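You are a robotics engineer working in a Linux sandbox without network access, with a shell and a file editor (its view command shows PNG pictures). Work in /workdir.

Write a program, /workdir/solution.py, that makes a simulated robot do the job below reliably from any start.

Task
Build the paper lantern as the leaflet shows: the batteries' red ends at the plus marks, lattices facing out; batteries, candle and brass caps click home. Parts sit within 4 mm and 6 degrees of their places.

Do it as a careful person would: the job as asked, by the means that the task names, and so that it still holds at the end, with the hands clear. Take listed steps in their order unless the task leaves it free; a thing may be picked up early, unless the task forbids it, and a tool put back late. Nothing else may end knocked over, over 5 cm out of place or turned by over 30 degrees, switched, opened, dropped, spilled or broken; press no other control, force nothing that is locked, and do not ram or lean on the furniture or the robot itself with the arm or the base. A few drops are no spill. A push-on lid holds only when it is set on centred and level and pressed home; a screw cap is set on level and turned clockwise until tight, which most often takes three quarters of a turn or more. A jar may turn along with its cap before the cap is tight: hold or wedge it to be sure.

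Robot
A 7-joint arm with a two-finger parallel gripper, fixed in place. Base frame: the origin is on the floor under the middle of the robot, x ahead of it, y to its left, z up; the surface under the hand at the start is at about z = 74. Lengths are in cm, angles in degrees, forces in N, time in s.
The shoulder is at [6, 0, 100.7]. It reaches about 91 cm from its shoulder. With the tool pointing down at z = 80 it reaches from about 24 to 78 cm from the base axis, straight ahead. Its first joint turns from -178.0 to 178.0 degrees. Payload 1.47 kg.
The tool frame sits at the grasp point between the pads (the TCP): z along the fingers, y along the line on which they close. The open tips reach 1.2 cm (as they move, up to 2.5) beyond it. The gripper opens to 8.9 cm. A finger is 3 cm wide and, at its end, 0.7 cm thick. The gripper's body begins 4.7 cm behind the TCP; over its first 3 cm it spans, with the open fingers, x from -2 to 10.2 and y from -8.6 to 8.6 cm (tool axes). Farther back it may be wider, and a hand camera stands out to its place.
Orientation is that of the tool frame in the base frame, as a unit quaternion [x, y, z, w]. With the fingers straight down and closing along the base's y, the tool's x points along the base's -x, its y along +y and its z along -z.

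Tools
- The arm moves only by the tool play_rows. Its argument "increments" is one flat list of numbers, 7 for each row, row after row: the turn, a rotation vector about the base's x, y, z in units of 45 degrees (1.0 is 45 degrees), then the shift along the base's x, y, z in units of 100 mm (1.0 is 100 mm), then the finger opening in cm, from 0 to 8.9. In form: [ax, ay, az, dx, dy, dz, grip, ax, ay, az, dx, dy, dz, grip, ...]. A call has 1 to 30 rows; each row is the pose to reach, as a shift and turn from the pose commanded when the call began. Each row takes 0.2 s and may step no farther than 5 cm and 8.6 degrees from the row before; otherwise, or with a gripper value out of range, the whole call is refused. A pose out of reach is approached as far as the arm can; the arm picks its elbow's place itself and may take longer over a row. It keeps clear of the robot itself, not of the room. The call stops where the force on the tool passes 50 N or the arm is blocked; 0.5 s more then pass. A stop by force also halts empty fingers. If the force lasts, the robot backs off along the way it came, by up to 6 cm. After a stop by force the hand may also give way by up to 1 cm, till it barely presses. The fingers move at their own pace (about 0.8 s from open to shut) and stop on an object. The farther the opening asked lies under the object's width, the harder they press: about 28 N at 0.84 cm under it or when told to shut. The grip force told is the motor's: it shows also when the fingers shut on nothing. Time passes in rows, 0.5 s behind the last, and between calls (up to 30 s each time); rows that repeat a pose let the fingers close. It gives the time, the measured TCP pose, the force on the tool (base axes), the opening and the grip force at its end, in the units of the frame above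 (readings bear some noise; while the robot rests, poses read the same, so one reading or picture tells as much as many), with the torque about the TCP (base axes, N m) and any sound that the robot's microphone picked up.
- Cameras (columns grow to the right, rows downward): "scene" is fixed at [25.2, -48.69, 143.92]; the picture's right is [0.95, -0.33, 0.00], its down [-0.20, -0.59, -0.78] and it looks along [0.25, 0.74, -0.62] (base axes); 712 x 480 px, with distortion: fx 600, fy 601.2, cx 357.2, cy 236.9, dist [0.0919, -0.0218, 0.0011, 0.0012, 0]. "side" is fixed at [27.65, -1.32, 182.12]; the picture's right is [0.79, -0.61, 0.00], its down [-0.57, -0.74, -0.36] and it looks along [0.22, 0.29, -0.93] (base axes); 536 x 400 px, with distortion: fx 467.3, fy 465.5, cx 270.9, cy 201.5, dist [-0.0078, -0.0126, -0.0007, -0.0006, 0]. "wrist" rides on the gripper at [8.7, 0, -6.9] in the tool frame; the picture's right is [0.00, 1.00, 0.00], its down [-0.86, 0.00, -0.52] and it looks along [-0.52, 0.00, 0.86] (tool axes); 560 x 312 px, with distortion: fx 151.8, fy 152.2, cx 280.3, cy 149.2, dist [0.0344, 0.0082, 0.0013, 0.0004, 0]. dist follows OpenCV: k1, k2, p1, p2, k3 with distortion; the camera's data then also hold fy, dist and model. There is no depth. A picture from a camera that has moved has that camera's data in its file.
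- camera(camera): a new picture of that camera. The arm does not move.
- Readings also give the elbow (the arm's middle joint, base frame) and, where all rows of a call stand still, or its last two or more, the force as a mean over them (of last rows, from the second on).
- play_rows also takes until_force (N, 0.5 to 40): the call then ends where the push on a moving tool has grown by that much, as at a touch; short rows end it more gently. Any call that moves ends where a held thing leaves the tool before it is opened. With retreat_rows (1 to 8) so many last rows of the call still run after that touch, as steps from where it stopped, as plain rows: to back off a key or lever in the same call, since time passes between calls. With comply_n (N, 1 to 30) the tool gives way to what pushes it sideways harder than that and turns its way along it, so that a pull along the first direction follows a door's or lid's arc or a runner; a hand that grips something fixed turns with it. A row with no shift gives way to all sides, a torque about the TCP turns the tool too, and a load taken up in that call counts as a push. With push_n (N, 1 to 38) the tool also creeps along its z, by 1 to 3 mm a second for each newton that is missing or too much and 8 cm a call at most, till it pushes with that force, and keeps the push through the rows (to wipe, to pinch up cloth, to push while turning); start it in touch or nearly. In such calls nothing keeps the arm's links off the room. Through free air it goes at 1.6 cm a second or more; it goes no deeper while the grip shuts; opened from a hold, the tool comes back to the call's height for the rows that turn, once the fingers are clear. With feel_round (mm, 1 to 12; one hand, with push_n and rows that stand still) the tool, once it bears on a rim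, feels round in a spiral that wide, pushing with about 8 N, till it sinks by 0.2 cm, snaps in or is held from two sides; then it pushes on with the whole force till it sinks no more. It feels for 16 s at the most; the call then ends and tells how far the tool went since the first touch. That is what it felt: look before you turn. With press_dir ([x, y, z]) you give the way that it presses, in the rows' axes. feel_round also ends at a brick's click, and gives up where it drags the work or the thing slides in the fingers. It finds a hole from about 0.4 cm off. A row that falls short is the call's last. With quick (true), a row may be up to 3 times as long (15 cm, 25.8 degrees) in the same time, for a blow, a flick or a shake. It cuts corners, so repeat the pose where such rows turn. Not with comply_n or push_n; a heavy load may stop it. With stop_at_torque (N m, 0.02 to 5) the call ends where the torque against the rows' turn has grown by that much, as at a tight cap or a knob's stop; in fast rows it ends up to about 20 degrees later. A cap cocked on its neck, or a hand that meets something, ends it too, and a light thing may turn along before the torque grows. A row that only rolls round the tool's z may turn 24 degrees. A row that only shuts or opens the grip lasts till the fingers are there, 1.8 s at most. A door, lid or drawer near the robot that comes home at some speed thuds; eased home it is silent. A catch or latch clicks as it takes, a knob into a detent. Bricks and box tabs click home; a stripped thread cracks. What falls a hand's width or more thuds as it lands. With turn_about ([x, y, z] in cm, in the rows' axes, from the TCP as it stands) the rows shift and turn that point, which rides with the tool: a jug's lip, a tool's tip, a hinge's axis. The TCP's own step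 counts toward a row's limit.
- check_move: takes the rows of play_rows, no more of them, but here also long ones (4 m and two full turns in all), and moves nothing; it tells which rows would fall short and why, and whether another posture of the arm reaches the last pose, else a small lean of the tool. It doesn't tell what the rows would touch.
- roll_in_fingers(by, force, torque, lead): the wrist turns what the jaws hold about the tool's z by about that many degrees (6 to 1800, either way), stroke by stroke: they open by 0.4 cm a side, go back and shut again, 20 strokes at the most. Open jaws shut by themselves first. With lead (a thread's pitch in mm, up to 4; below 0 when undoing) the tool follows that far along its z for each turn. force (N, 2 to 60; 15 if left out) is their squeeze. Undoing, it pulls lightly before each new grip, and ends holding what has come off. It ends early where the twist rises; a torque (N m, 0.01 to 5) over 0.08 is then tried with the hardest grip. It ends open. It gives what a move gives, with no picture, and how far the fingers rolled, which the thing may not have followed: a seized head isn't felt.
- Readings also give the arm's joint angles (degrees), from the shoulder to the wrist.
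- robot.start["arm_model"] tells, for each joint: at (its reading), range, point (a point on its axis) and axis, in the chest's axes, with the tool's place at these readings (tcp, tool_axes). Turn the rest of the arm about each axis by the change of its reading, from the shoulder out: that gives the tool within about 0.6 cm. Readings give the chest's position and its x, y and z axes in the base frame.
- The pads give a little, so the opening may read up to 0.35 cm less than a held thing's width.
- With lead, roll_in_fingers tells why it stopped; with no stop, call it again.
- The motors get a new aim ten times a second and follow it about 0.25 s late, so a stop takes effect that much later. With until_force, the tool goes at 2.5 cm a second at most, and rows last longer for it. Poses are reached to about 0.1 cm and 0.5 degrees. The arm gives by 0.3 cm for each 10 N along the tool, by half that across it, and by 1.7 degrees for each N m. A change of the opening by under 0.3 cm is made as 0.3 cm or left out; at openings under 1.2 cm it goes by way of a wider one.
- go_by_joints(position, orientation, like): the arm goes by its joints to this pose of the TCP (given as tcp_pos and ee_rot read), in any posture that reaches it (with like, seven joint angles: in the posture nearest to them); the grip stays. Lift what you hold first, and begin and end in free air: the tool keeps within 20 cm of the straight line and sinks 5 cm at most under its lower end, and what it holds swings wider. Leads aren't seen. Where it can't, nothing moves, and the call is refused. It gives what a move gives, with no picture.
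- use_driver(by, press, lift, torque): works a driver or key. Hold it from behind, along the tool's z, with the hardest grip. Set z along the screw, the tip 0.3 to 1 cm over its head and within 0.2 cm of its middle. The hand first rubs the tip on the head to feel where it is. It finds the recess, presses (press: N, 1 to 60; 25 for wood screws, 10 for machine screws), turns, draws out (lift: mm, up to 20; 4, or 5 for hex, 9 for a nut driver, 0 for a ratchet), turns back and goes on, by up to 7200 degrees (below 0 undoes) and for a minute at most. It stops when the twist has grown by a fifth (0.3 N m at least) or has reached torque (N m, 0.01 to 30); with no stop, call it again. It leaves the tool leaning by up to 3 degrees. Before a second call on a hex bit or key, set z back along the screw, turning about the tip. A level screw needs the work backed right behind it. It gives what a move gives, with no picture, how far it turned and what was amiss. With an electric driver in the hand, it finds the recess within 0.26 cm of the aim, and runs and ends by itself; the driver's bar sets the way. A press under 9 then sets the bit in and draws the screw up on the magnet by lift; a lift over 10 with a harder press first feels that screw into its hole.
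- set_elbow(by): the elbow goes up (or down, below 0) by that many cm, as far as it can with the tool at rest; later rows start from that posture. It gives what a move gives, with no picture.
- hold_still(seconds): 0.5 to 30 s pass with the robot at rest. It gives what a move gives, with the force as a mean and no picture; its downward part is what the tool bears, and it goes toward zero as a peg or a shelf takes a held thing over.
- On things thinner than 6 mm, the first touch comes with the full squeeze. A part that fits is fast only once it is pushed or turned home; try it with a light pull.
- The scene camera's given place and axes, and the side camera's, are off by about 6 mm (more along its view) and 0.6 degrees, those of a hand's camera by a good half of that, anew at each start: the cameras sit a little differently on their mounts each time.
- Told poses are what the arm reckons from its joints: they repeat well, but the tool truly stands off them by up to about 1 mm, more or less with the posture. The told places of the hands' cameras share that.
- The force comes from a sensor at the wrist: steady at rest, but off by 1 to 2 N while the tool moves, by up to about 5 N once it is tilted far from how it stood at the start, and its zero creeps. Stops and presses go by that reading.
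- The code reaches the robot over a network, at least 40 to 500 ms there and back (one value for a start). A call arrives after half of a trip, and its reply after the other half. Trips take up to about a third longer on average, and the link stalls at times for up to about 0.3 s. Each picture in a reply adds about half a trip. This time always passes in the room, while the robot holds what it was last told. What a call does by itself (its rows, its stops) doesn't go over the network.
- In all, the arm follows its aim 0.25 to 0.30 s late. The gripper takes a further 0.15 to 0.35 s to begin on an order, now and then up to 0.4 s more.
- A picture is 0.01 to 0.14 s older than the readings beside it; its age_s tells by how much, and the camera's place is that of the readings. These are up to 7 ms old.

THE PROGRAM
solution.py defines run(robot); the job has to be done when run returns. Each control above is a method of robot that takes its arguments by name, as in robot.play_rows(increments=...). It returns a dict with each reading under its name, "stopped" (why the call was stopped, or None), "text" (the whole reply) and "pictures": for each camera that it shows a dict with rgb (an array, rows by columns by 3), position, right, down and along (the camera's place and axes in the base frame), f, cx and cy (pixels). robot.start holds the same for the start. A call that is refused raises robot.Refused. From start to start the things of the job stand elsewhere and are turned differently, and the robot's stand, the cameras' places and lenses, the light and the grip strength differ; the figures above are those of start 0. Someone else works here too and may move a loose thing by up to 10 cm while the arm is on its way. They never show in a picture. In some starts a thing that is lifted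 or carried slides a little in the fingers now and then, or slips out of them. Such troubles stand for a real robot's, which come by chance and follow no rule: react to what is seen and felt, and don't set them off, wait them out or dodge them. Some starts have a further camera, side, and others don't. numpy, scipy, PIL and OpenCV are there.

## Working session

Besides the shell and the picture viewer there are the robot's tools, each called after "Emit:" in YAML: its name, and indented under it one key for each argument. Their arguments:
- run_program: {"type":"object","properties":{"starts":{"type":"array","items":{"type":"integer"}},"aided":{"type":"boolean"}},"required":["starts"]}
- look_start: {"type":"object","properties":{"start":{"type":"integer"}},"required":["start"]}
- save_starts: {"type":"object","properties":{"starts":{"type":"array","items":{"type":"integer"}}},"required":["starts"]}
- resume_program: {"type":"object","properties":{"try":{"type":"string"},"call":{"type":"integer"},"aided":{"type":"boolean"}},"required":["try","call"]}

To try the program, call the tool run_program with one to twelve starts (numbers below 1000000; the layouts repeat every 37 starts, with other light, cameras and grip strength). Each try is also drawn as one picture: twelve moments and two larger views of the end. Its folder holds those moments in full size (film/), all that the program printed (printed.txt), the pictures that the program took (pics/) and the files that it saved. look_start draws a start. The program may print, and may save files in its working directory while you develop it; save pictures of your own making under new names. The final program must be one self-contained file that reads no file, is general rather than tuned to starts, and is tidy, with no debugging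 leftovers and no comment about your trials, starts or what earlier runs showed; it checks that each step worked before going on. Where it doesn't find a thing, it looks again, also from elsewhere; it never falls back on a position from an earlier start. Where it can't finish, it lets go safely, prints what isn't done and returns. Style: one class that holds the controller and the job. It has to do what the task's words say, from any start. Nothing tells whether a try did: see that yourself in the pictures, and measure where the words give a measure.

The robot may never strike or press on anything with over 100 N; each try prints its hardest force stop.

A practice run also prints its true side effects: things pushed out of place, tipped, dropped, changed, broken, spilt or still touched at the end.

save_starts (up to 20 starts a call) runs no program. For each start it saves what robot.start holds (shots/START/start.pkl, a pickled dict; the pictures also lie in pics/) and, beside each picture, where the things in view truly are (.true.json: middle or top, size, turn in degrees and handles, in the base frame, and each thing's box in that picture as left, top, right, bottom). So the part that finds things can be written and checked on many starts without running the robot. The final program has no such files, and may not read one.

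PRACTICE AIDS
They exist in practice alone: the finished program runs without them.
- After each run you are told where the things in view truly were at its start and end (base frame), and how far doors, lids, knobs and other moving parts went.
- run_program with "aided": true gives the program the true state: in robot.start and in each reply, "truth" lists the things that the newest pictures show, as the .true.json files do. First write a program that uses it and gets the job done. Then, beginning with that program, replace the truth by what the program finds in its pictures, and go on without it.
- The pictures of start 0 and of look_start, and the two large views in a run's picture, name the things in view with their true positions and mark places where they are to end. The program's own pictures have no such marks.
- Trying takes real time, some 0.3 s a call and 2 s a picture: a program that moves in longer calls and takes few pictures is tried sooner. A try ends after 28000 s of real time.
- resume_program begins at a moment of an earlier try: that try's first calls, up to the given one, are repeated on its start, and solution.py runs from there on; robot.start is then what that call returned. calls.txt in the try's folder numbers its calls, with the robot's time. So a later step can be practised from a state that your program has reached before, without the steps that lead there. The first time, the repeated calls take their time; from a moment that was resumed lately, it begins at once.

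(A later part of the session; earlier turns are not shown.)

View /workdir/v/t1.png

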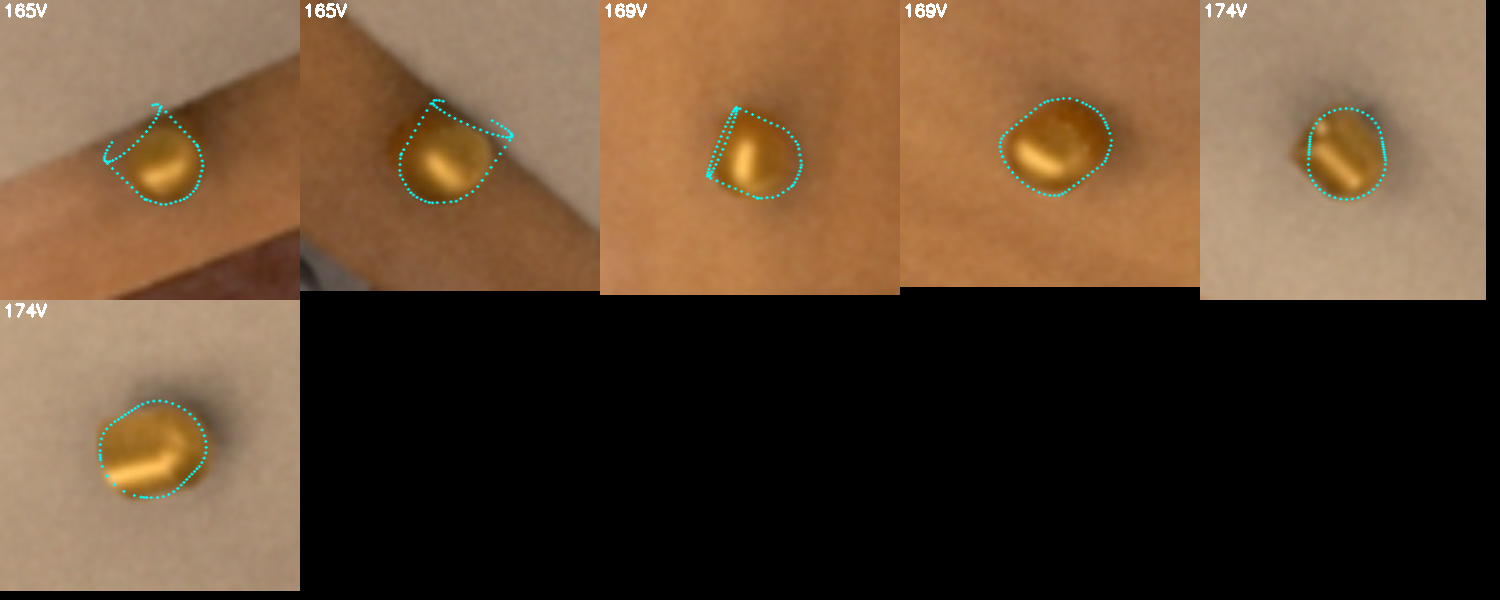

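```bash
cd /workdir && wc -l src/* && cat src/m_builder* | head -520
```

```text
   215 src/a_geom.py
   257 src/b_model.py
   198 src/c_fit.py
   242 src/d_find.py
   410 src/e_plan.py
   794 src/m_builder.py
  2116 total


# ---------------------------------------------------------------- the builder

WORKSPACE = (40, 10), 75
GIVE = 0.015
DETENT = 0.2
SEATED = 0.45
SWAYS = (0.6, 0.9, 1.1, 1.1, 1.3, 1.1, 1.3, 1.1)
ACROSS = (0, 0.09, -0.09, 0, 0.18, -0.18, 0.05, -0.05, 0.27, -0.27)
SEARCH_PATTERN = [(0, 0)] + [(r * np.cos(a), r * np.sin(a)) for r, count in ((0.15, 6), (0.3, 10))
                             for a in np.arange(count) * 2 * np.pi / count]


class LanternBuilder:
    """Moves the arm, keeps track of the things on the table and builds the lantern."""

    def __init__(self, robot):
        self.robot = robot
        self.working_on = self.latched = None
        self.pictures = self.searches = 0
        self.read(robot.start)
        self.aim, self.asked = self.tool, min(self.opening, WIDEST)
        self.camera = self.fix = np.eye(4)
        self.things, self.steps = [], leaflet_steps()
        self.table = self.plinth = self.held = None

    # ------------------------------------------------------------ moving

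    def read(self, reply):
        self.reply = reply
        self.tool = pose(Rotation.from_quat(reply["ee_rot"]).as_matrix(), reply["tcp_pos"])
        self.force, self.opening = np.array(reply["ft_force"], float), reply["grip_width"]
        self.joints = np.array(reply["joint angles"], float)
        for sound in re.findall("snap|click|pop", reply["text"]):
            self.latched = None if sound == "pop" else self.working_on

    def play(self, rows, opening=None, **options):
        """Runs through tool poses and tells whether the arm got to the last of them."""
        self.asked = self.asked if opening is None else float(np.clip(opening, 0, WIDEST))
        while rows:
            count = 1
            while count < min(len(rows), 30) and apart(self.aim, rows[count])[1] < 120:
                count += 1
            sent, rows = rows[:count], rows[count:]
            increments = [np.r_[rotation_between(self.aim, T) / 45, (T - self.aim)[:3, 3] / 10, self.asked] for T in sent]
            self.read(self.robot.play_rows(increments=np.ravel(increments).tolist(), **options))
            halted = bool(self.reply["stopped"]) or "out of reach" in self.reply["text"]
            if "on the row's line" in self.reply["text"]:
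                way = [blend(A, B, share) for A, B in zip([self.aim] + sent, sent) for share in np.linspace(0, 1, 11)]
                self.aim = min(way, key=lambda T: np.linalg.norm((T - self.tool)[:3, 3]))
            else:
                self.aim = self.tool if halted else sent[-1]
            if apart(self.aim, self.tool)[0] > 0.3 + 0.08 * np.linalg.norm(self.force):
                self.aim, halted = self.tool, True
            if halted:
                return False
        return True

    def line(self, goal, step=2.0, opening=None, **options):
        return self.play(straight_leg(self.aim, goal, step), opening, **options)

    def rise(self, height, step=2.0):
        return self.line(moved(self.aim, height * Z), step)

    def set_fingers(self, opening):
        self.play([self.aim] * 2, opening)

    def others(self, *items):
        """All things but these and the one in the hand."""
        left_out = [item.number for item in items] + ([self.held.item.number] if self.held else [])
        return [other for other in self.things if other.number not in left_out]

    def load(self, opening=None):
        if self.held:
            return hand_load(self.opening, self.held.item.model, self.held.grip)
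        return hand_load(max(self.opening, opening or 0))

    def place_about_axis(self):
        """The aim in polar terms, its twist counted the way the wrist is wound."""
        place = to_polar(self.aim)
        if abs(place[5]) > 120 and place[5] * self.joints[6] > 0:
            place[5] -= 360 * np.sign(place[5])
        return place

    def follow_route(self, goal, opening=None):
        rows = route(self.place_about_axis(), goal, self.load(opening), room_of(self.others()))
        if rows is None:
            raise RuntimeError("there is no way for the hand")
        arrived = self.play(rows, opening)
        self.check_hold()
        return arrived

    def swing_to(self, goal, like):
        """Goes to a pose by the joints, in a posture like the given one; tells whether that could be done."""
        try:
            self.read(self.robot.go_by_joints(position=goal[:3, 3].tolist(), like=np.array(like, float).tolist(),
                                              orientation=Rotation.from_matrix(goal[:3, :3]).as_quat().tolist()))
        except self.robot.Refused:
            return False
        self.aim = goal if apart(goal, self.tool)[0] < 0.25 else self.tool
        self.check_hold()
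        return True

    def straighten_arm(self):
        """Brings the elbow, which wanders as the arm moves, back over the middle of the arm."""
        start, room = self.place_about_axis(), room_of(self.others())
        free = [p for p in (raised(start, start[2] + up) for up in range(0, 40, 4))
                if gap(from_polar(p), self.load(), room, 6) > 5]
        if free and free[0][2] > start[2]:
            self.follow_route(free[0])
        place = self.place_about_axis()
        if self.joints[5] < 0 or not self.swing_to(self.aim, [place[0], self.joints[1], 0, self.joints[3], 0, self.joints[5], -place[5]]):
            self.rise(max(0, 108 - self.aim[2, 3]))
            self.swing_to(from_polar((place[0], 42, 112, 0, 0, 0)), [place[0], 0, 0, 100, 0, 80, 0])

    def travel(self, goal, opening=None):
        """Goes to a pose, over whatever stands in the way."""
        if goal is None:
            raise RuntimeError("there is no place for the hand")
        for again in (False, True):
            if again or abs(self.joints[2]) > 50 or self.joints[5] < 0:
                self.straighten_arm()
            arrived = self.follow_route(to_polar(goal), opening)
            distance, angle = apart(self.tool, goal)
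            if 0.13 < distance < 0.6 and angle < 3 and not self.reply["stopped"]:
                self.note("resync", None, round(distance, 2), round(angle, 1))  #DEV
                self.aim = self.tool
                arrived = self.line(goal)
            if arrived:
                return
            self.note("SHORT", None, self.reply["stopped"], np.round(apart(self.aim, goal), 1), self.joints)  #DEV
        raise RuntimeError("the arm did not get where it was sent")

    # ------------------------------------------------------------ looking

    def snap(self):
        picture = self.robot.camera(camera="wrist")["pictures"]["wrist"]
        view = make_view(picture, self.tool, self.opening)
        self.pictures += 1
        self.camera = blend(self.camera, inverse(self.tool) @ view.told, 1 / self.pictures)
        view.tool, view.fix = view.told @ inverse(self.camera), self.fix
        if self.held:
            self.held.item.pose = view.tool @ self.held.grip
        self.seen(view, picture)  #DEV
        return view

    def look_at(self, point, distance, twist=None, earlier=()):
        self.travel(vantage(np.array(point), distance, self.aim, self.load(), self.others(), twist, earlier))
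        return self.snap()

    def look_round(self, point, distance, count=2):
        views = []
        for _ in range(count):
            views.append(self.look_at(point, distance, earlier=views))
        return views

    def screens(self, *items):
        """The things that may hide these from the camera."""
        return [other for other in self.things if not other.lost and all(other is not item for item in items)]

    def carried(self, item):
        return [other for other in self.things if other.carrier is item]

    def move(self, item, T):
        """Notes a new pose for a thing and for all that it carries."""
        change = (on_table(item.model, T) if is_large(item.model) else T) @ inverse(item.pose)
        for other in [item] + self.carried(item):
            other.pose = change @ other.pose

    def set_lost(self, item, lost):
        for other in [item] + self.carried(item):
            other.lost, other.views = lost, []

    def collect(self, model, views, centre, half):
        """Searches the views for the things of a model that are lost or not yet known."""
        known = [item for item in self.things if item.model is model]
        lost = [item for item in known if item.lost]
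        wanted = next(count for kind, count in STOCK if kind is model) - len(known) + len(lost)
        for result in search(model, views, self.screens(), self.table, centre, half, wanted) if wanted else ():
            if lost:
                item = lost.pop(np.argmin([apart(other.pose, result.pose)[0] for other in lost]))
            else:
                item = thing(model, result.pose)
                self.things += [item] + [thing(part, item.pose @ T, item) for part, T in RACKED.get(model.name, ())]
            self.move(item, result.pose)
            self.set_lost(item, False)
            item.views = result.views
            self.note("found", result)  #DEV

    def sweep(self, radius, height, azimuths):
        views = []
        for azimuth in sorted(azimuths, reverse=bool(bearing(self.aim[:3, 3] - SHOULDER) > 15)):
            T = from_polar((azimuth, radius, height, 0, -20, 0))
            if gap(T, self.load(), room_of(self.others())) > 1.5:
                self.travel(T)
                views.append(self.snap())
        return views

    def survey(self):
        """Finds the table, the large things on it and as many of the small ones as show."""
        self.rise(max(0, 110 - self.aim[2, 3]))
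        views = []
        for radius, height, azimuths in ((44, 114, (75, 35, -5, -45)), (52, 110, (95, 55, 15, -25, -65))):
            views += self.sweep(radius, height, azimuths)
            self.table = table_outline(views, *WORKSPACE)
            for model, _ in STOCK[:4] if self.table is not None else ():
                self.collect(model, views, *WORKSPACE)
            if sum(is_large(item.model) for item in self.things) == 4:
                break
        else:
            raise RuntimeError("the plinth, the mats and the leaflet were not all found")
        self.plinth = next(item for item in self.things if item.model is PLINTH)
        self.calibrate()
        for view in views:
            view.fix = self.fix
        for mat in [item for item in self.things if is_mat(item)]:
            close = []
            for x in (8, -8):
                close.append(self.look_at(apply(mat.pose, (x, -9, 0)), 27, earlier=close))
            mat.views = mat.views + close
            views += close
        for item in self.things:
            if is_large(item.model) and item is not self.plinth:
                self.refit(item, item.views, (0.5, 0.5, 0.03, 0.1, 0.1, 2))
        for model, _ in STOCK[4:9]:
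            self.collect(model, views, *WORKSPACE)

    def calibrate(self):
        """Finds how the camera sits on the hand from views of the plinth from all sides."""
        for _ in range(4):
            T, others = self.plinth.pose, self.screens(self.plinth)
            views = [self.look_at(T[:3, 3], distance, twist) for twist, distance in ((-110, 19), (-20, 30), (15, 17), (110, 19))]
            for reaches in ((12, 10, 8, 6, 4, 3), (8, 6, 4, 3, 2, 1.5, 1.5, 1.5)):
                T = fit(PLINTH, on_table(PLINTH, T), views, (1, 1, 0.03, 0.1, 0.1, 3), others, reaches,
                        camera_spread=(0.4, 0.4, 0.6, 0.5, 0.5, 0.5)).pose
            self.note("calibrated", fit_level(PLINTH, T, views, [0.01] * 6, others, (1.5,)), np.round([agreement(PLINTH, T, view, others) for view in views], 2), vec(views[0].fix))  #DEV
            if min(agreement(PLINTH, T, view, others) for view in views) > 0.38:
                self.fix = views[0].fix
                return self.move(self.plinth, T)
            self.find_again(self.plinth)
        raise RuntimeError("the plinth could not be measured")

    def refit(self, item, views, spread):
        """Measures a thing anew whose pose is nearly known; tells whether it is there."""
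        others = self.screens(item)

        def fits(starts):
            return [fit_level(item.model, item.pose @ T, views, spread, others, (5, 4, 3, 2, 1.5, 1.5)) for T in starts]

        results = fits(turn(X, lean) for lean in ((0, -4, 4, -8, 8) if item.model in PANELS else (0,)))
        result = max(results, key=lambda other: other.worth + 0.05 * (other is results[0]))
        shifted = fits(shift(*by) for radius in (0.5, 1.1) for by in ring(radius, 0, 4))
        result = max([result] + shifted, key=lambda other: other.score + 0.05 * (other is result))
        newest = agreement(item.model, result.pose, views[-1], others)
        self.note("refit", result, round(newest, 2), apply(result.pose, item.model.middle) - middle_of(item), rotation_between(item.pose, result.pose))  #DEV
        if newest < 0.25 or newest < 0.55 and result.colour < 0.25:
            return False
        self.move(item, result.pose)
        item.views = views[-3:]
        return True

    def relocate(self, item, views, afresh=False):
        """Measures a part in views of which the last is new; tells whether it is still there."""
        if item.carrier is not None:
            return self.refit(item, views, IN_RACK)
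        model, others = item.model, self.screens(item)
        result = locate(model, item.pose, views, others)
        if afresh:
            rival = identify(model, plan_under(item, others), views, others)
            result = rival if rival.worth > 1.03 * result.worth else result
            result = rolled_right(result, others) if model is POST else result
        newest, alone = agreement(model, result.pose, views[-1], others), locate(model, result.pose, views[-1:], others)
        drift = np.linalg.norm(np.subtract(*project(views[-1], [middle_of(result), middle_of(alone)])))
        self.note("locate", result, f"new {newest:.2f} alone {alone.score:.2f} {drift:.1f} up {result.pose[2, 2]:.2f}", apply(result.pose, item.model.middle) - middle_of(item))  #DEV
        if newest < 0.28 or not convincing(result) or alone.score > newest + 0.2 and drift > 4:
            if afresh or not convincing(alone) or misfit(model, alone.pose, item.pose) > 0.7:
                return False
            result, views = alone, views[-1:]
        item.pose, item.views = twin_near(model, result.pose, item.pose), views[-3:]
        return True

    def measure_plinth(self, views, farthest=1.2):
        """Measures the plinth with all that is built on it; tells whether it is there."""
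        plinth, parts = self.plinth, self.carried(self.plinth)
        model = joined(PLINTH, [(part.model, inverse(plinth.pose) @ part.pose) for part in parts])
        others, results = self.screens(plinth, *parts), []
        for radius in np.arange(0, farthest + 0.1, 0.4):
            results += [fit(model, moved(plinth.pose, by), views, (0.4, 0.4, 0.03, 0.1, 0.1, 2), others)
                        for by in ring(radius, 0, max(1, round(12 * radius)))]
            result = max(results, key=lambda other: other.score)
            if result.score > 0.48:
                break
        self.note("plinth", judged(result, views, others), len(results), (result.pose - plinth.pose)[:3, 3], round(rotation_between(plinth.pose, result.pose)[2], 1), result.error[[0, 1, 5]])  #DEV
        stayed = misfit(PLINTH, result.pose, plinth.pose) < 0.3
        if result.score < (0.25 if stayed else 0.36) or result.seen < 200:
            return False
        self.move(plinth, result.pose)
        return True

    def try_haunts(self, item):
        """Whether a lost part is back where it was taken, or in the seat that it was being taken to."""
        model = item.model
        for T, carrier in item.haunts[:1] + item.haunts[1:][-1:]:
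            if np.linalg.norm((apply(T, model.middle) - middle_of(item))[:2]) < 8:
                views = self.look_round(apply(T, model.middle), 17 + model.radius / 2)
                result = fit_level(model, T, views, IN_RACK, self.screens(item))
                self.note("haunt", result, round(misfit(model, result.pose, T), 2))  #DEV
                if convincing(result) and misfit(model, result.pose, T) < 0.6:
                    item.pose, item.carrier, item.lost, item.views = result.pose, carrier, False, views
                    return True
        return False

    def find_again(self, item):
        """Looks for a thing that is not where it was: first round about that place, then everywhere."""
        self.set_lost(item, True)
        if item.carrier is not None and not self.held:
            self.find_again(item.carrier)
            if self.refit(item, [self.look_at(middle_of(item), 22)], IN_RACK):
                return
            item.carrier, item.lost = None, True
        if self.try_haunts(item):
            return
        centre, views = np.r_[middle_of(item)[:2], MAT_TOP], []
        for distance in (32, 26, 26):
            views.append(self.look_at(centre, distance + 8 * is_large(item.model), earlier=views))
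            if len(views) > 1:
                self.collect(item.model, views, centre, 14 + item.model.radius)
                if not item.lost:
                    return
        self.search_table(item.model)
        if item.lost:
            raise RuntimeError(f"a {item.model.name} was not found again")

    def find_plinth(self):
        """Finds the plinth anew; only a pose that also fits all that is built on it counts."""
        plinth, before = self.plinth, self.plinth.pose
        if self.measure_plinth(self.look_round(before[:3, 3], 34), 2.4):
            return
        try:
            self.find_again(plinth)
            if not self.measure_plinth(self.look_round(plinth.pose[:3, 3], 30)):
                raise RuntimeError("the plinth was not found again")
        except RuntimeError:
            self.move(plinth, before)
            self.set_lost(plinth, False)
            raise

    def search_table(self, model):
        """Looks over the whole table for the missing things of a model, each time from other places."""
        self.searches += 1
        before = sum(item.model is model for item in self.screens())
        for radius, height, step in ((42, 110, 32), (58, 102, 24), (36, 104, 32)):
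            azimuths = np.arange(-65, 100, step) + self.searches * 0.38 % 1 * step
            self.collect(model, self.sweep(radius, height, azimuths), *WORKSPACE)
            if sum(item.model is model for item in self.screens()) > before:
                return

    def inspect(self, item):
        """Takes a close look at a part, and finds it again if it has gone."""
        last_known = item.pose
        for _ in range(3):
            if item.lost:
                self.find_again(item)
            point, distance = middle_of(item), 15.5 + item.model.radius / 2
            views = self.look_round(point, distance + 3, 1) if item.carrier else self.look_round(point, distance, 2 + (item.model is POST))
            if self.relocate(item, views, afresh=True):
                return
            item.pose, item.lost = item.pose if item.carrier else last_known, True
        raise RuntimeError(f"a {item.model.name} could not be made out")

    # ------------------------------------------------------------ holding

    def check_hold(self):
        """Notes whether the held part has left the fingers, or has worked its way to their edge."""
        held = self.held
        if held and (self.opening < self.asked + 0.2 or "left the tool" in self.reply["text"]):
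            held.item.pose, held.item.lost, self.held = self.tool @ held.grip, True, None
            raise RuntimeError(f"a {held.item.model.name} slipped out of the fingers")
        if held and self.opening < held.width - 0.25:
            held.width, held.shaky = self.opening, True

    def measure_hold(self, view):
        """Measures how the part lies between the pads; it may have slid or swung there."""
        held, model = self.held, self.held.item.model
        anchor = apply(held.grip, held.manner.anchor)
        T, pivot = view.tool @ held.grip, view.tool @ shift(*anchor)
        depth = tip_reach(self.opening) - apply(held.grip, held.manner.contacts)[:, 2].min()
        result = fit(model, T, [view], (0.15, 0.01, 0.06, 0.2, 2, 0.3), (), (4, 3, 2, 1.5, 1.5), pivot)
        slid = [fit(model, start @ inverse(pivot) @ T, [view], (0.15, 0.01, 0.3, 0.2, 4, 0.3), (), (6, 4, 3, 2, 1.5), start)
                for drop in np.arange(0, np.clip(depth, 0, 4) + 0.5, 0.42) for swing in (-18, -8, 0, 8, 18)
                for start in [moved(pivot, -drop * Z) @ turn(Y, swing)]]

        def merit(other):
            return other.score * min(1, 1.1 * other.seen / (result.seen + 1))

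        best = max(slid, key=lambda other: merit(other) - 0.004 * apart(other.pose, T)[1])
        self.note("hold", judged(result, [view], ()), vec(inverse(pivot) @ result.pose @ inverse(T) @ pivot)[::2], f"| alt {best.score:.2f} n{best.seen:.0f}", vec(inverse(pivot) @ best.pose @ inverse(T) @ pivot)[::2], self.opening)  #DEV
        if merit(best) - 0.004 * apart(best.pose, T)[1] > result.score + 0.08:
            result = best
            self.note("slid", judged(result, [view], ()), vec(inverse(pivot) @ result.pose @ inverse(T) @ pivot)[::2])  #DEV
        held.grip = straightened(inverse(view.tool) @ result.pose, held.manner)
        held.item.pose = view.tool @ held.grip

    def has_slid(self):
        """Whether the held part lies much otherwise than when the fingers closed on it."""
        held = self.held
        distance, angle = apart(held.taken @ shift(*held.manner.anchor), held.grip @ shift(*held.manner.anchor))
        return distance > 0.6 or angle > 2.5 or held.shaky

    def pick(self, item, plan):
        """Takes a thing as planned and lifts it; tells whether the plan still fitted it."""
        planned = item.pose @ plan.grasp
        self.travel(standoff(item, planned), plan.opening)
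        if not self.relocate(item, item.views + [self.snap()]):
            item.lost = True
            self.inspect(item)
            return False
        tool = item.pose @ plan.grasp
        distance, angle = apart(planned, tool)
        if distance > 0.6 or angle > 7:
            return False
        before = standoff(item, tool)
        self.line(before)
        self.play(straight_leg(before, tool @ shift(z=-0.6), 0.4) + straight_leg(tool @ shift(z=-0.6), tool, 0.15), until_force=5)
        if apart(self.tool, tool)[0] > 0.25:
            self.line(before)
            raise RuntimeError(f"the fingers met something at a {item.model.name}")
        self.set_fingers(plan.manner.thinnest - 0.9)
        if not plan.manner.thinnest - 0.3 < self.opening < plan.manner.width + 0.3:
            self.set_fingers(plan.opening)
            self.line(before)
            raise RuntimeError(f"the fingers did not get hold of a {item.model.name}")
        grip = straightened(inverse(self.tool) @ item.pose, plan.manner)
        self.held = SimpleNamespace(item=item, grip=grip, taken=grip, manner=plan.manner, width=self.opening,
                                    origin=item.pose, shaky=False)
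        item.haunts, item.carrier, item.views = [(item.pose, item.carrier)], None, []
        self.rise(lift_of(item) + 1.5, 0.8)
        self.check_hold()
        if self.held.shaky:
            self.put_back()
            raise RuntimeError(f"a {item.model.name} was badly held")
        self.measure_hold(self.snap())
        return True

    def let_go(self, rise):
        """Opens the fingers a little and draws them up."""
        held, self.held = self.held, None
        held.item.pose = self.tool @ held.grip
        self.set_fingers(held.manner.width + RELEASE)
        self.rise(rise, 1.2)

    def lower(self, goal, force=4.0, step=0.1):
        """Goes slowly to a pose or to a touch before it; gives the height that is left."""
        self.line(goal, step, until_force=force)
        self.check_hold()
        return self.tool[2, 3] - goal[2, 3]

    def touch_down(self, place):
        """Lowers the held thing until it bears on something, with the tool at about this pose."""
        self.travel(moved(place, HOVER * Z))
        if self.lower(moved(place, 0.7 * Z), 4, 0.5) > 0.3:
            self.rise(0.5)
        self.lower(moved(place, -1.0 * Z), 3, 0.08)

    def square_up(self, stand):
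        """Lets the held panel settle on its lower edge between loosened fingers, and takes it anew, upright."""
        held = self.held
        panel = self.tool @ held.grip
        panel = flat(*panel[:2, 3], stand[2, 3], bearing(panel[:3, 0]))
        upright = panel @ shift(z=held.manner.anchor[2]) @ turn(X if held.grip[0, 0] > 0 else Y, 180)
        self.set_fingers(held.manner.width + RELEASE)
        self.play(straight_leg(self.aim, upright, 0.4, 3), until_force=6)
        self.set_fingers(held.manner.width - 0.9)
        panel = inverse(self.tool) @ panel
        self.rise(HOVER, 0.8)
        self.check_hold()
        view = self.snap()
        result = max((fit(held.item.model, view.tool @ panel @ shift(x), [view], (0.3, 0.01, 0.03, 0.2, 0.2, 0.3), (), (4, 3, 2, 1.5, 1.5))
                      for x in np.arange(-1.5, 1.6, 0.25)), key=lambda other: other.score)
        self.note("squared", judged(result, [view], ()), vec(inverse(view.tool @ panel) @ result.pose))  #DEV
        held.grip = held.taken = straightened(inverse(view.tool) @ result.pose, held.manner)
        held.width, held.shaky = self.opening, False

    def set_aside(self, plan):
        """Puts the held thing on a free place; a panel, which can't stand alone, is only taken anew there."""
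        item, corners = self.held.item, self.held.item.model.corners

        def place():
            T = plan.goal @ inverse(self.held.grip)
            if np.ptp(apply(plan.goal, corners)[:, 2]) < 13:
                T = pose(plan.place[:3, :3], (plan.place @ inverse(self.held.grip @ plan.grasp))[:3, 3])
            return moved(T, (apply(plan.goal, corners)[:, 2].min() - apply(T @ self.held.grip, corners)[:, 2].min()) * Z)

        self.travel(moved(place(), HOVER * Z))
        self.measure_hold(self.snap())
        self.touch_down(place())
        item.moves += 1
        if item.model in PANELS:
            return self.square_up(plan.goal)
        self.let_go(HOVER + 2)
        item.pose = plan.goal

    def put_back(self):
        """Lets the held thing go where it was taken."""
        if self.held:
            self.touch_down(self.held.origin @ inverse(self.held.grip))
            self.let_go(HOVER + 2)

    # ------------------------------------------------------------ mounting

    def enter(self, seat_tool, seat):
        """Feels round a seat until the held part dips into it; gives the tool's pose at the seat."""
        depth, first = min(0.7, seat.entry - 0.05), 2 * seat.tries % 7
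        for offset in SEARCH_PATTERN[first:] + SEARCH_PATTERN[:first]:
            T = moved(seat_tool, (*offset, 0))
            if self.lower(moved(T, (seat.entry + 0.35) * Z), 5, 0.5) > 0.3:
                break
            left = self.lower(moved(T, (seat.entry - depth) * Z))
            self.note("probe", None, np.round(offset, 2), round(left, 2), vec(self.tool @ inverse(self.aim))[3:], (self.tool - self.aim)[:3, 3], self.force)  #DEV
```

```bash
cd /workdir && sed -n 520,800p src/m_builder.py
```

```text
            self.note("probe", None, np.round(offset, 2), round(left, 2), vec(self.tool @ inverse(self.aim))[3:], (self.tool - self.aim)[:3, 3], self.force)  #DEV
            if left < depth - (0.35 if seat.entry > 1 else 0.05):
                return T
            self.line(moved(T, (seat.entry + 0.35) * Z))
        raise RuntimeError(f"a {seat.model.name} did not go into its seat")

    def enter_grooves(self, panel):
        """Dips one lower corner of the held panel into its groove, then the other; gives the tool's pose at the seat.

        The panel then weaves on its way down, so that a post which it has only pushed aside falls back over it.
        """
        side = np.sign(self.held.grip[0, 0])
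        corner, to_tool = shift(side * 5.45), inverse(self.held.grip)

        def at(height, along, lean, first, second):
            slant = turn(Z, np.degrees(side * (first - second) / 10.9)) @ turn(Y, side * lean)
            return panel @ shift(side * along, first, 12 + height) @ corner @ slant @ inverse(corner) @ to_tool

        for first in ACROSS:
            if self.lower(at(0.35, -0.12, 4.5, first, 0), 4, 0.5) > 0.3:
                raise RuntimeError("a panel met something over its grooves")
            left = self.lower(at(-0.5, -0.12, 4.5, first, 0), 3, 0.08)
            self.note("corner A", None, first, round(left, 2), apply(inverse(panel) @ self.tool @ self.held.grip, [(side * 5.45, 0, 0), (-side * 5.45, 0, 0)]).ravel(), self.force, self.reply["ft_torque"])  #DEV
            if left < 0.2:
                break
            self.line(at(0.35, -0.12, 4.5, first, 0))
        else:
            raise RuntimeError("a panel did not go into its first groove")
        for second, along in zip(ACROSS, itertools.cycle((0.15, 0.25, 0.25))):
            self.line(at(-0.5, along, 4.5, first, second))
            self.play(straight_leg(self.aim, at(-0.55, along, 0, first, second), 1, 0.45), until_force=3)
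            corners = apply(inverse(panel) @ self.tool @ self.held.grip, [(side * 5.45, 0, 0), (-side * 5.45, 0, 0)])
            self.note("corner B", None, second, corners.ravel(), self.force, self.reply["ft_torque"], bool(self.reply["stopped"]))  #DEV
            if corners[1, 2] < 11.7:
                weave = [(0.3 * np.sin(a), -0.7 - a / 3.5) for a in np.linspace(0, 4 * np.pi, 17)]
                self.play([at(height, 0, 0, across, across) for across, height in weave], until_force=6)
                return panel @ to_tool
            self.line(at(-0.5, along, 4.5, first, second))
        raise RuntimeError("a panel did not go into its second groove")

    def work_in(self, T, seat):
        """Lowers the held part to its seat, with small circles where it may hang on an edge; gives the height left."""
        least, most = WORKING.get(seat.key[0], (0, 4))
        x, y = self.plinth.pose[:3, 0], self.plinth.pose[:3, 1] * (seat.model is not BATTERY)
        for count, radius in enumerate((0.2, 0.3, 0.45, 0.6, None)):
            left = self.lower(moved(T, -0.3 * Z), 4) - 0.3
            self.note("lowered", None, round(left, 2), self.force)  #DEV
            if count == most or count >= least and left < 0.2:
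                return left
            centre = moved(T, (left - 0.15) * Z)
            self.play([moved(centre, radius * (np.cos(a) * x + np.sin(a) * y)) for a in np.linspace(0, 4 * np.pi, 13)] + [centre])

    def interlock(self, T):
        """Sways the held rail on its pins under a light push until its notches take; gives the height left.

        The posts lean along with it, so the circles have to be wide before one rail slides on the other.
        """
        for count, radius in enumerate((*SWAYS, None)):
            left = self.lower(moved(T, -0.4 * Z), 4) - 0.4
            self.note("lowered", None, round(left, 2), self.force)  #DEV
            if 0.12 < left < 0.5:
                left = self.lower(moved(T, -0.8 * Z), 10, 0.15) - 0.8
                self.note("lowered", None, f"H{left:.2f}", self.force)  #DEV
            if left < 0.18 or radius is None:
                return left
            centre, angles = moved(T, (left - 0.25) * Z), (-1) ** count * np.linspace(0, 2.4 * np.pi, 30)
            radii = radius * np.minimum(1, np.minimum(np.arange(30), np.arange(30)[::-1]) / 3)
            self.play([moved(centre, self.plinth.pose[:3, :3] @ (r * np.cos(a), r * np.sin(a), 0)) for r, a in zip(radii, angles)])
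            self.note("swayed", None, radius, round(self.tool[2, 3] - T[2, 3], 2), self.force, self.reply["ft_torque"])  #DEV

    def sits(self, item, seat, views):
        """Whether the views show a part in its seat, ready to be pressed home if it has to click."""
        self.measure_plinth(views)
        model, others = item.model, self.screens(item)
        T = moved(self.plinth.pose @ seat.pose, DETENT * (model.name in PRESSING) * Z)
        results = [fit_level(model, moved(T, up * Z) @ turn(Y, np.degrees(slant / model.radius)) @ turn(X, roll), views,
                             (0.2, 0.2, 0.15, 2, 2, 2), others, (4, 3, 2, 1.5, 1.5))
                   for up, slant, roll in ((0, 0, 0), (0.6, 0, 0), (0.3, 0.4, 0), (0.3, -0.4, 0), (0.4, 0, 9), (0.4, 0, -9))]
        benefit = 0.18 if model.name in PRESSING else 0.05
        result = max(results, key=lambda other: other.score + benefit * (other is results[0]))
        self.note("check", result, round(misfit(model, result.pose, T), 2), apply(result.pose, model.middle) - apply(T, model.middle), np.round([r.score for r in results], 2))  #DEV
        item.pose = result.pose
        return result.score > 0.3 and misfit(model, result.pose, T) < SEATED

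    def press_home(self, item, seat):
        """Presses a part down with the finger tips until it clicks."""
        top, opening = PRESSING[item.model.name]
        point, room = (self.plinth.pose @ seat.pose)[:3, 3] + top * Z, room_of(self.others(item))
        poses = [hand_pose(point + tip_reach(opening) * Z, bearing(self.plinth.pose[:3, 0]) + k * 90) for k in range(4)]
        T = min(poses, key=lambda T: strain(T) + apart(T, self.aim)[1] / 100 + 9 * (gap(T, hand_load(opening), room) < 0.1))
        self.travel(moved(T, 3 * Z), opening)
        for _ in range(3):
            self.line(moved(T, 1.2 * Z))
            self.lower(moved(T, -0.2 * Z), 5, 0.15)
            touch = self.aim
            while item is not self.latched and self.force[2] < 39 and self.aim[2, 3] > T[2, 3] - 2.6:
                deeper = np.clip((42 - self.force[2]) / 30, 0.12, 0.3)
                if not self.line(moved(self.aim, np.r_[GIVE * self.force[:2], -deeper]), 0.2):
                    break
            self.note("pressed", None, item is self.latched, round(self.tool[2, 3] - T[2, 3], 2), self.force, self.opening)  #DEV
            self.play(straight_leg(self.aim, touch, 0.4) + straight_leg(touch, moved(T, 3 * Z), 1.5))
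            if item is self.latched:
                return
        raise RuntimeError(f"a {item.model.name} did not click home")

    def hover(self, plan):
        """Brings the held part over its seat, by what the camera shows of both."""
        def wanted():
            return moved(self.plinth.pose @ plan.goal @ inverse(self.held.grip), plan.rise * Z)

        for _ in range(4):
            self.travel(wanted())
            view = self.snap()
            self.measure_hold(view)
            if not self.measure_plinth([view]):
                self.find_plinth()
                raise RuntimeError("the plinth was not where it had been")
            distance, angle = apart(self.aim, wanted())
            if distance < 0.5 and angle < 3:
                return

    def insert(self, goal, seat):
        """Works the held part into its seat."""
        model = seat.model
        T = self.enter_grooves(goal) if model in PANELS else self.enter(goal @ inverse(self.held.grip), seat)
        if self.tool[2, 3] > T[2, 3] + 1.7:
            self.lower(moved(T, 0.8 * Z), 5, 0.3)
        left = self.interlock(T) if model is RAIL else self.work_in(T, seat)
        if left > 0.8:
            raise RuntimeError(f"a {model.name} stuck on its way down")

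    def secure(self, item, seat):
        """Notes a part that sits in its seat as built, after pressing it home if it has to click."""
        if item.model.name in PRESSING and item is not self.latched:
            self.press_home(item, seat)
        item.pose, item.carrier, seat.part = self.plinth.pose @ seat.pose, self.plinth, item

    def mount(self, plan):
        """Carries the held part to its seat and puts it in."""
        item, seat = self.held.item, plan.seat
        item.haunts.insert(0, (self.plinth.pose @ seat.pose, None))
        self.hover(plan)
        if self.held.shaky or item.model in PANELS and self.has_slid():
            raise RuntimeError(f"a {item.model.name} has slid in the fingers")
        goal = self.plinth.pose @ plan.goal
        try:
            self.insert(goal, seat)
        except RuntimeError:
            self.rise(max(1, goal[2, 3] + plan.rise - (self.aim @ self.held.grip)[2, 3]) if self.held else 4, 1.0)
            self.check_hold()
            raise
        finally:
            seat.tries += 1
        self.let_go(7)
        if not self.sits(item, seat, [self.snap()]) and not self.sits(item, seat, self.look_round(middle_of(item), 18 + item.model.radius)):
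            self.inspect(item)
            measured = item.pose
            if not self.sits(item, seat, item.views):
                item.pose = measured
                raise RuntimeError(f"a {item.model.name} does not sit in its place")
        self.secure(item, seat)

    # ------------------------------------------------------------ the job

    def plan_for(self, item, seats):
        plans = (best_plan(item, seats, self.plinth, self.things, self.table, self.held, slack) for slack in (0, 0.15))
        return next(filter(None, plans), None)

    def deliver(self, plan, seats):
        """Takes the held part where the plan says; after a mishap it tries anew, then sets the part down."""
        item = self.held.item
        for attempt in range(9):
            try:
                self.mount(plan) if plan.seat else self.set_aside(plan)
                take_anew = False
            except RuntimeError as trouble:
                self.note("MISHAP", None, trouble)  #DEV
                if not self.held:
                    raise
                item.shunned += [plan.place] * (not self.has_slid())
                patience = 0 if item.model in PANELS else 3 if item.model is POST else 1
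                take_anew = attempt > patience or self.held.shaky or item.model in PANELS and self.has_slid()
            plan = self.held and (take_anew and self.plan_for(item, []) or self.plan_for(item, seats))
            if not plan:
                break
            self.note("replan", None, plan.seat and plan.seat.key, f"cost {plan.cost:.1f} tilt {tilt_of(plan.place):.0f}", plan.place[:3, 3])  #DEV
        self.put_back()

    def choose(self, seats):
        """The loose part to take next for some seats; one that lies on the plinth comes first."""
        model = seats[0].model

        def rank(item):
            in_the_way = np.abs(apply(inverse(self.plinth.pose), middle_of(item))[:2]).max() < 8
            distance = np.linalg.norm((middle_of(item) - SHOULDER)[:2])
            return item.failures - 3 * in_the_way, -distance if model in PANELS else distance

        for _ in range(3):
            loose = [item for item in self.things if item.model is model and item.carrier is not self.plinth]
            if model is RAIL:
                loose = sorted(loose, key=lambda item: -item.pose[2, 2] * seats[0].pose[2, 2])[:len(seats)]
            if loose:
                return min(loose, key=rank)
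            self.search_table(model)
        raise RuntimeError(f"no {model.name} was found")

    def fetch(self, item, seats):
        """One attempt at putting a part into one of the seats, or at making it ready for that."""
        item.failures += 1
        self.working_on = item
        self.inspect(item)
        for seat in seats:
            if item.failures % 3 and misfit(item.model, item.pose, self.plinth.pose @ seat.pose) < SEATED:
                return self.secure(item, seat)
        for _ in range(3):
            plan = self.plan_for(item, seats)
            if plan is None:
                return self.make_room(item, seats)
            self.note("plan", None, item.model.name, plan.seat and plan.seat.key, f"cost {plan.cost:.1f} open {plan.opening:.1f} gap {plan.gap:.2f} tilt {tilt_of(item.pose @ plan.grasp):.0f}/{tilt_of(plan.place):.0f}", vec(plan.grasp))  #DEV
            tool = item.pose @ plan.grasp
            try:
                taken = self.pick(item, plan)
            except RuntimeError:
                item.shunned.append(tool)
                raise
            if taken:
                item.failures = 0
                return self.deliver(plan, seats)

    def make_room(self, item, seats):
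        """Sets aside a neighbour that keeps the hand from a part."""
        near = [other for other in self.others(item) if other.carrier is not self.plinth and not is_large(other.model) and other.model not in PANELS
                and np.linalg.norm(middle_of(other) - middle_of(item)) < 9 + other.model.radius + item.model.radius]
        for other in sorted(near, key=lambda other: np.linalg.norm(middle_of(other) - middle_of(item))) if seats else ():
            if best_plan(item, seats, self.plinth, self.others(other), self.table):
                self.note("MAKING ROOM", None, item.model.name, other.model.name)  #DEV
                return self.fetch(other, [])
        raise RuntimeError(f"there is no way to take a {item.model.name}")

    def build(self):
        if self.plinth is None:  #DEV
            self.survey()  #DEDENT
        for name, seats in self.steps:
            for _ in range(5 * len(seats) + 6):
                free = [seat for seat in seats if seat.part is None]
                if free:
                    self.checkpoint(name)  #DEV
                    item = self.choose(free)
                    try:
                        self.fetch(item, free)
                    except RuntimeError as trouble:
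                        self.note("TROUBLE", None, trouble)  #DEV
                        if self.held or item.failures > 7:
                            raise
            if any(seat.part is None for seat in seats):
                raise RuntimeError(f"the {name} are not all in place")

    def withdraw(self):
        """Takes the hand up and away, empty."""
        if self.held:
            self.let_go(2)
        self.follow_route(raised(self.place_about_axis(), 110))

    def run(self):
        for task in (self.build, self.put_back, self.withdraw):
            try:
                task()
            except (RuntimeError, self.robot.Refused) as trouble:
                print("Stopped:", trouble)
        missing = [name for name, seats in self.steps if any(seat.part is None for seat in seats)]
        print("Not done: " + ", ".join(missing) if missing else "The lantern is built.")


def run(robot):
    LanternBuilder(robot).run()
```

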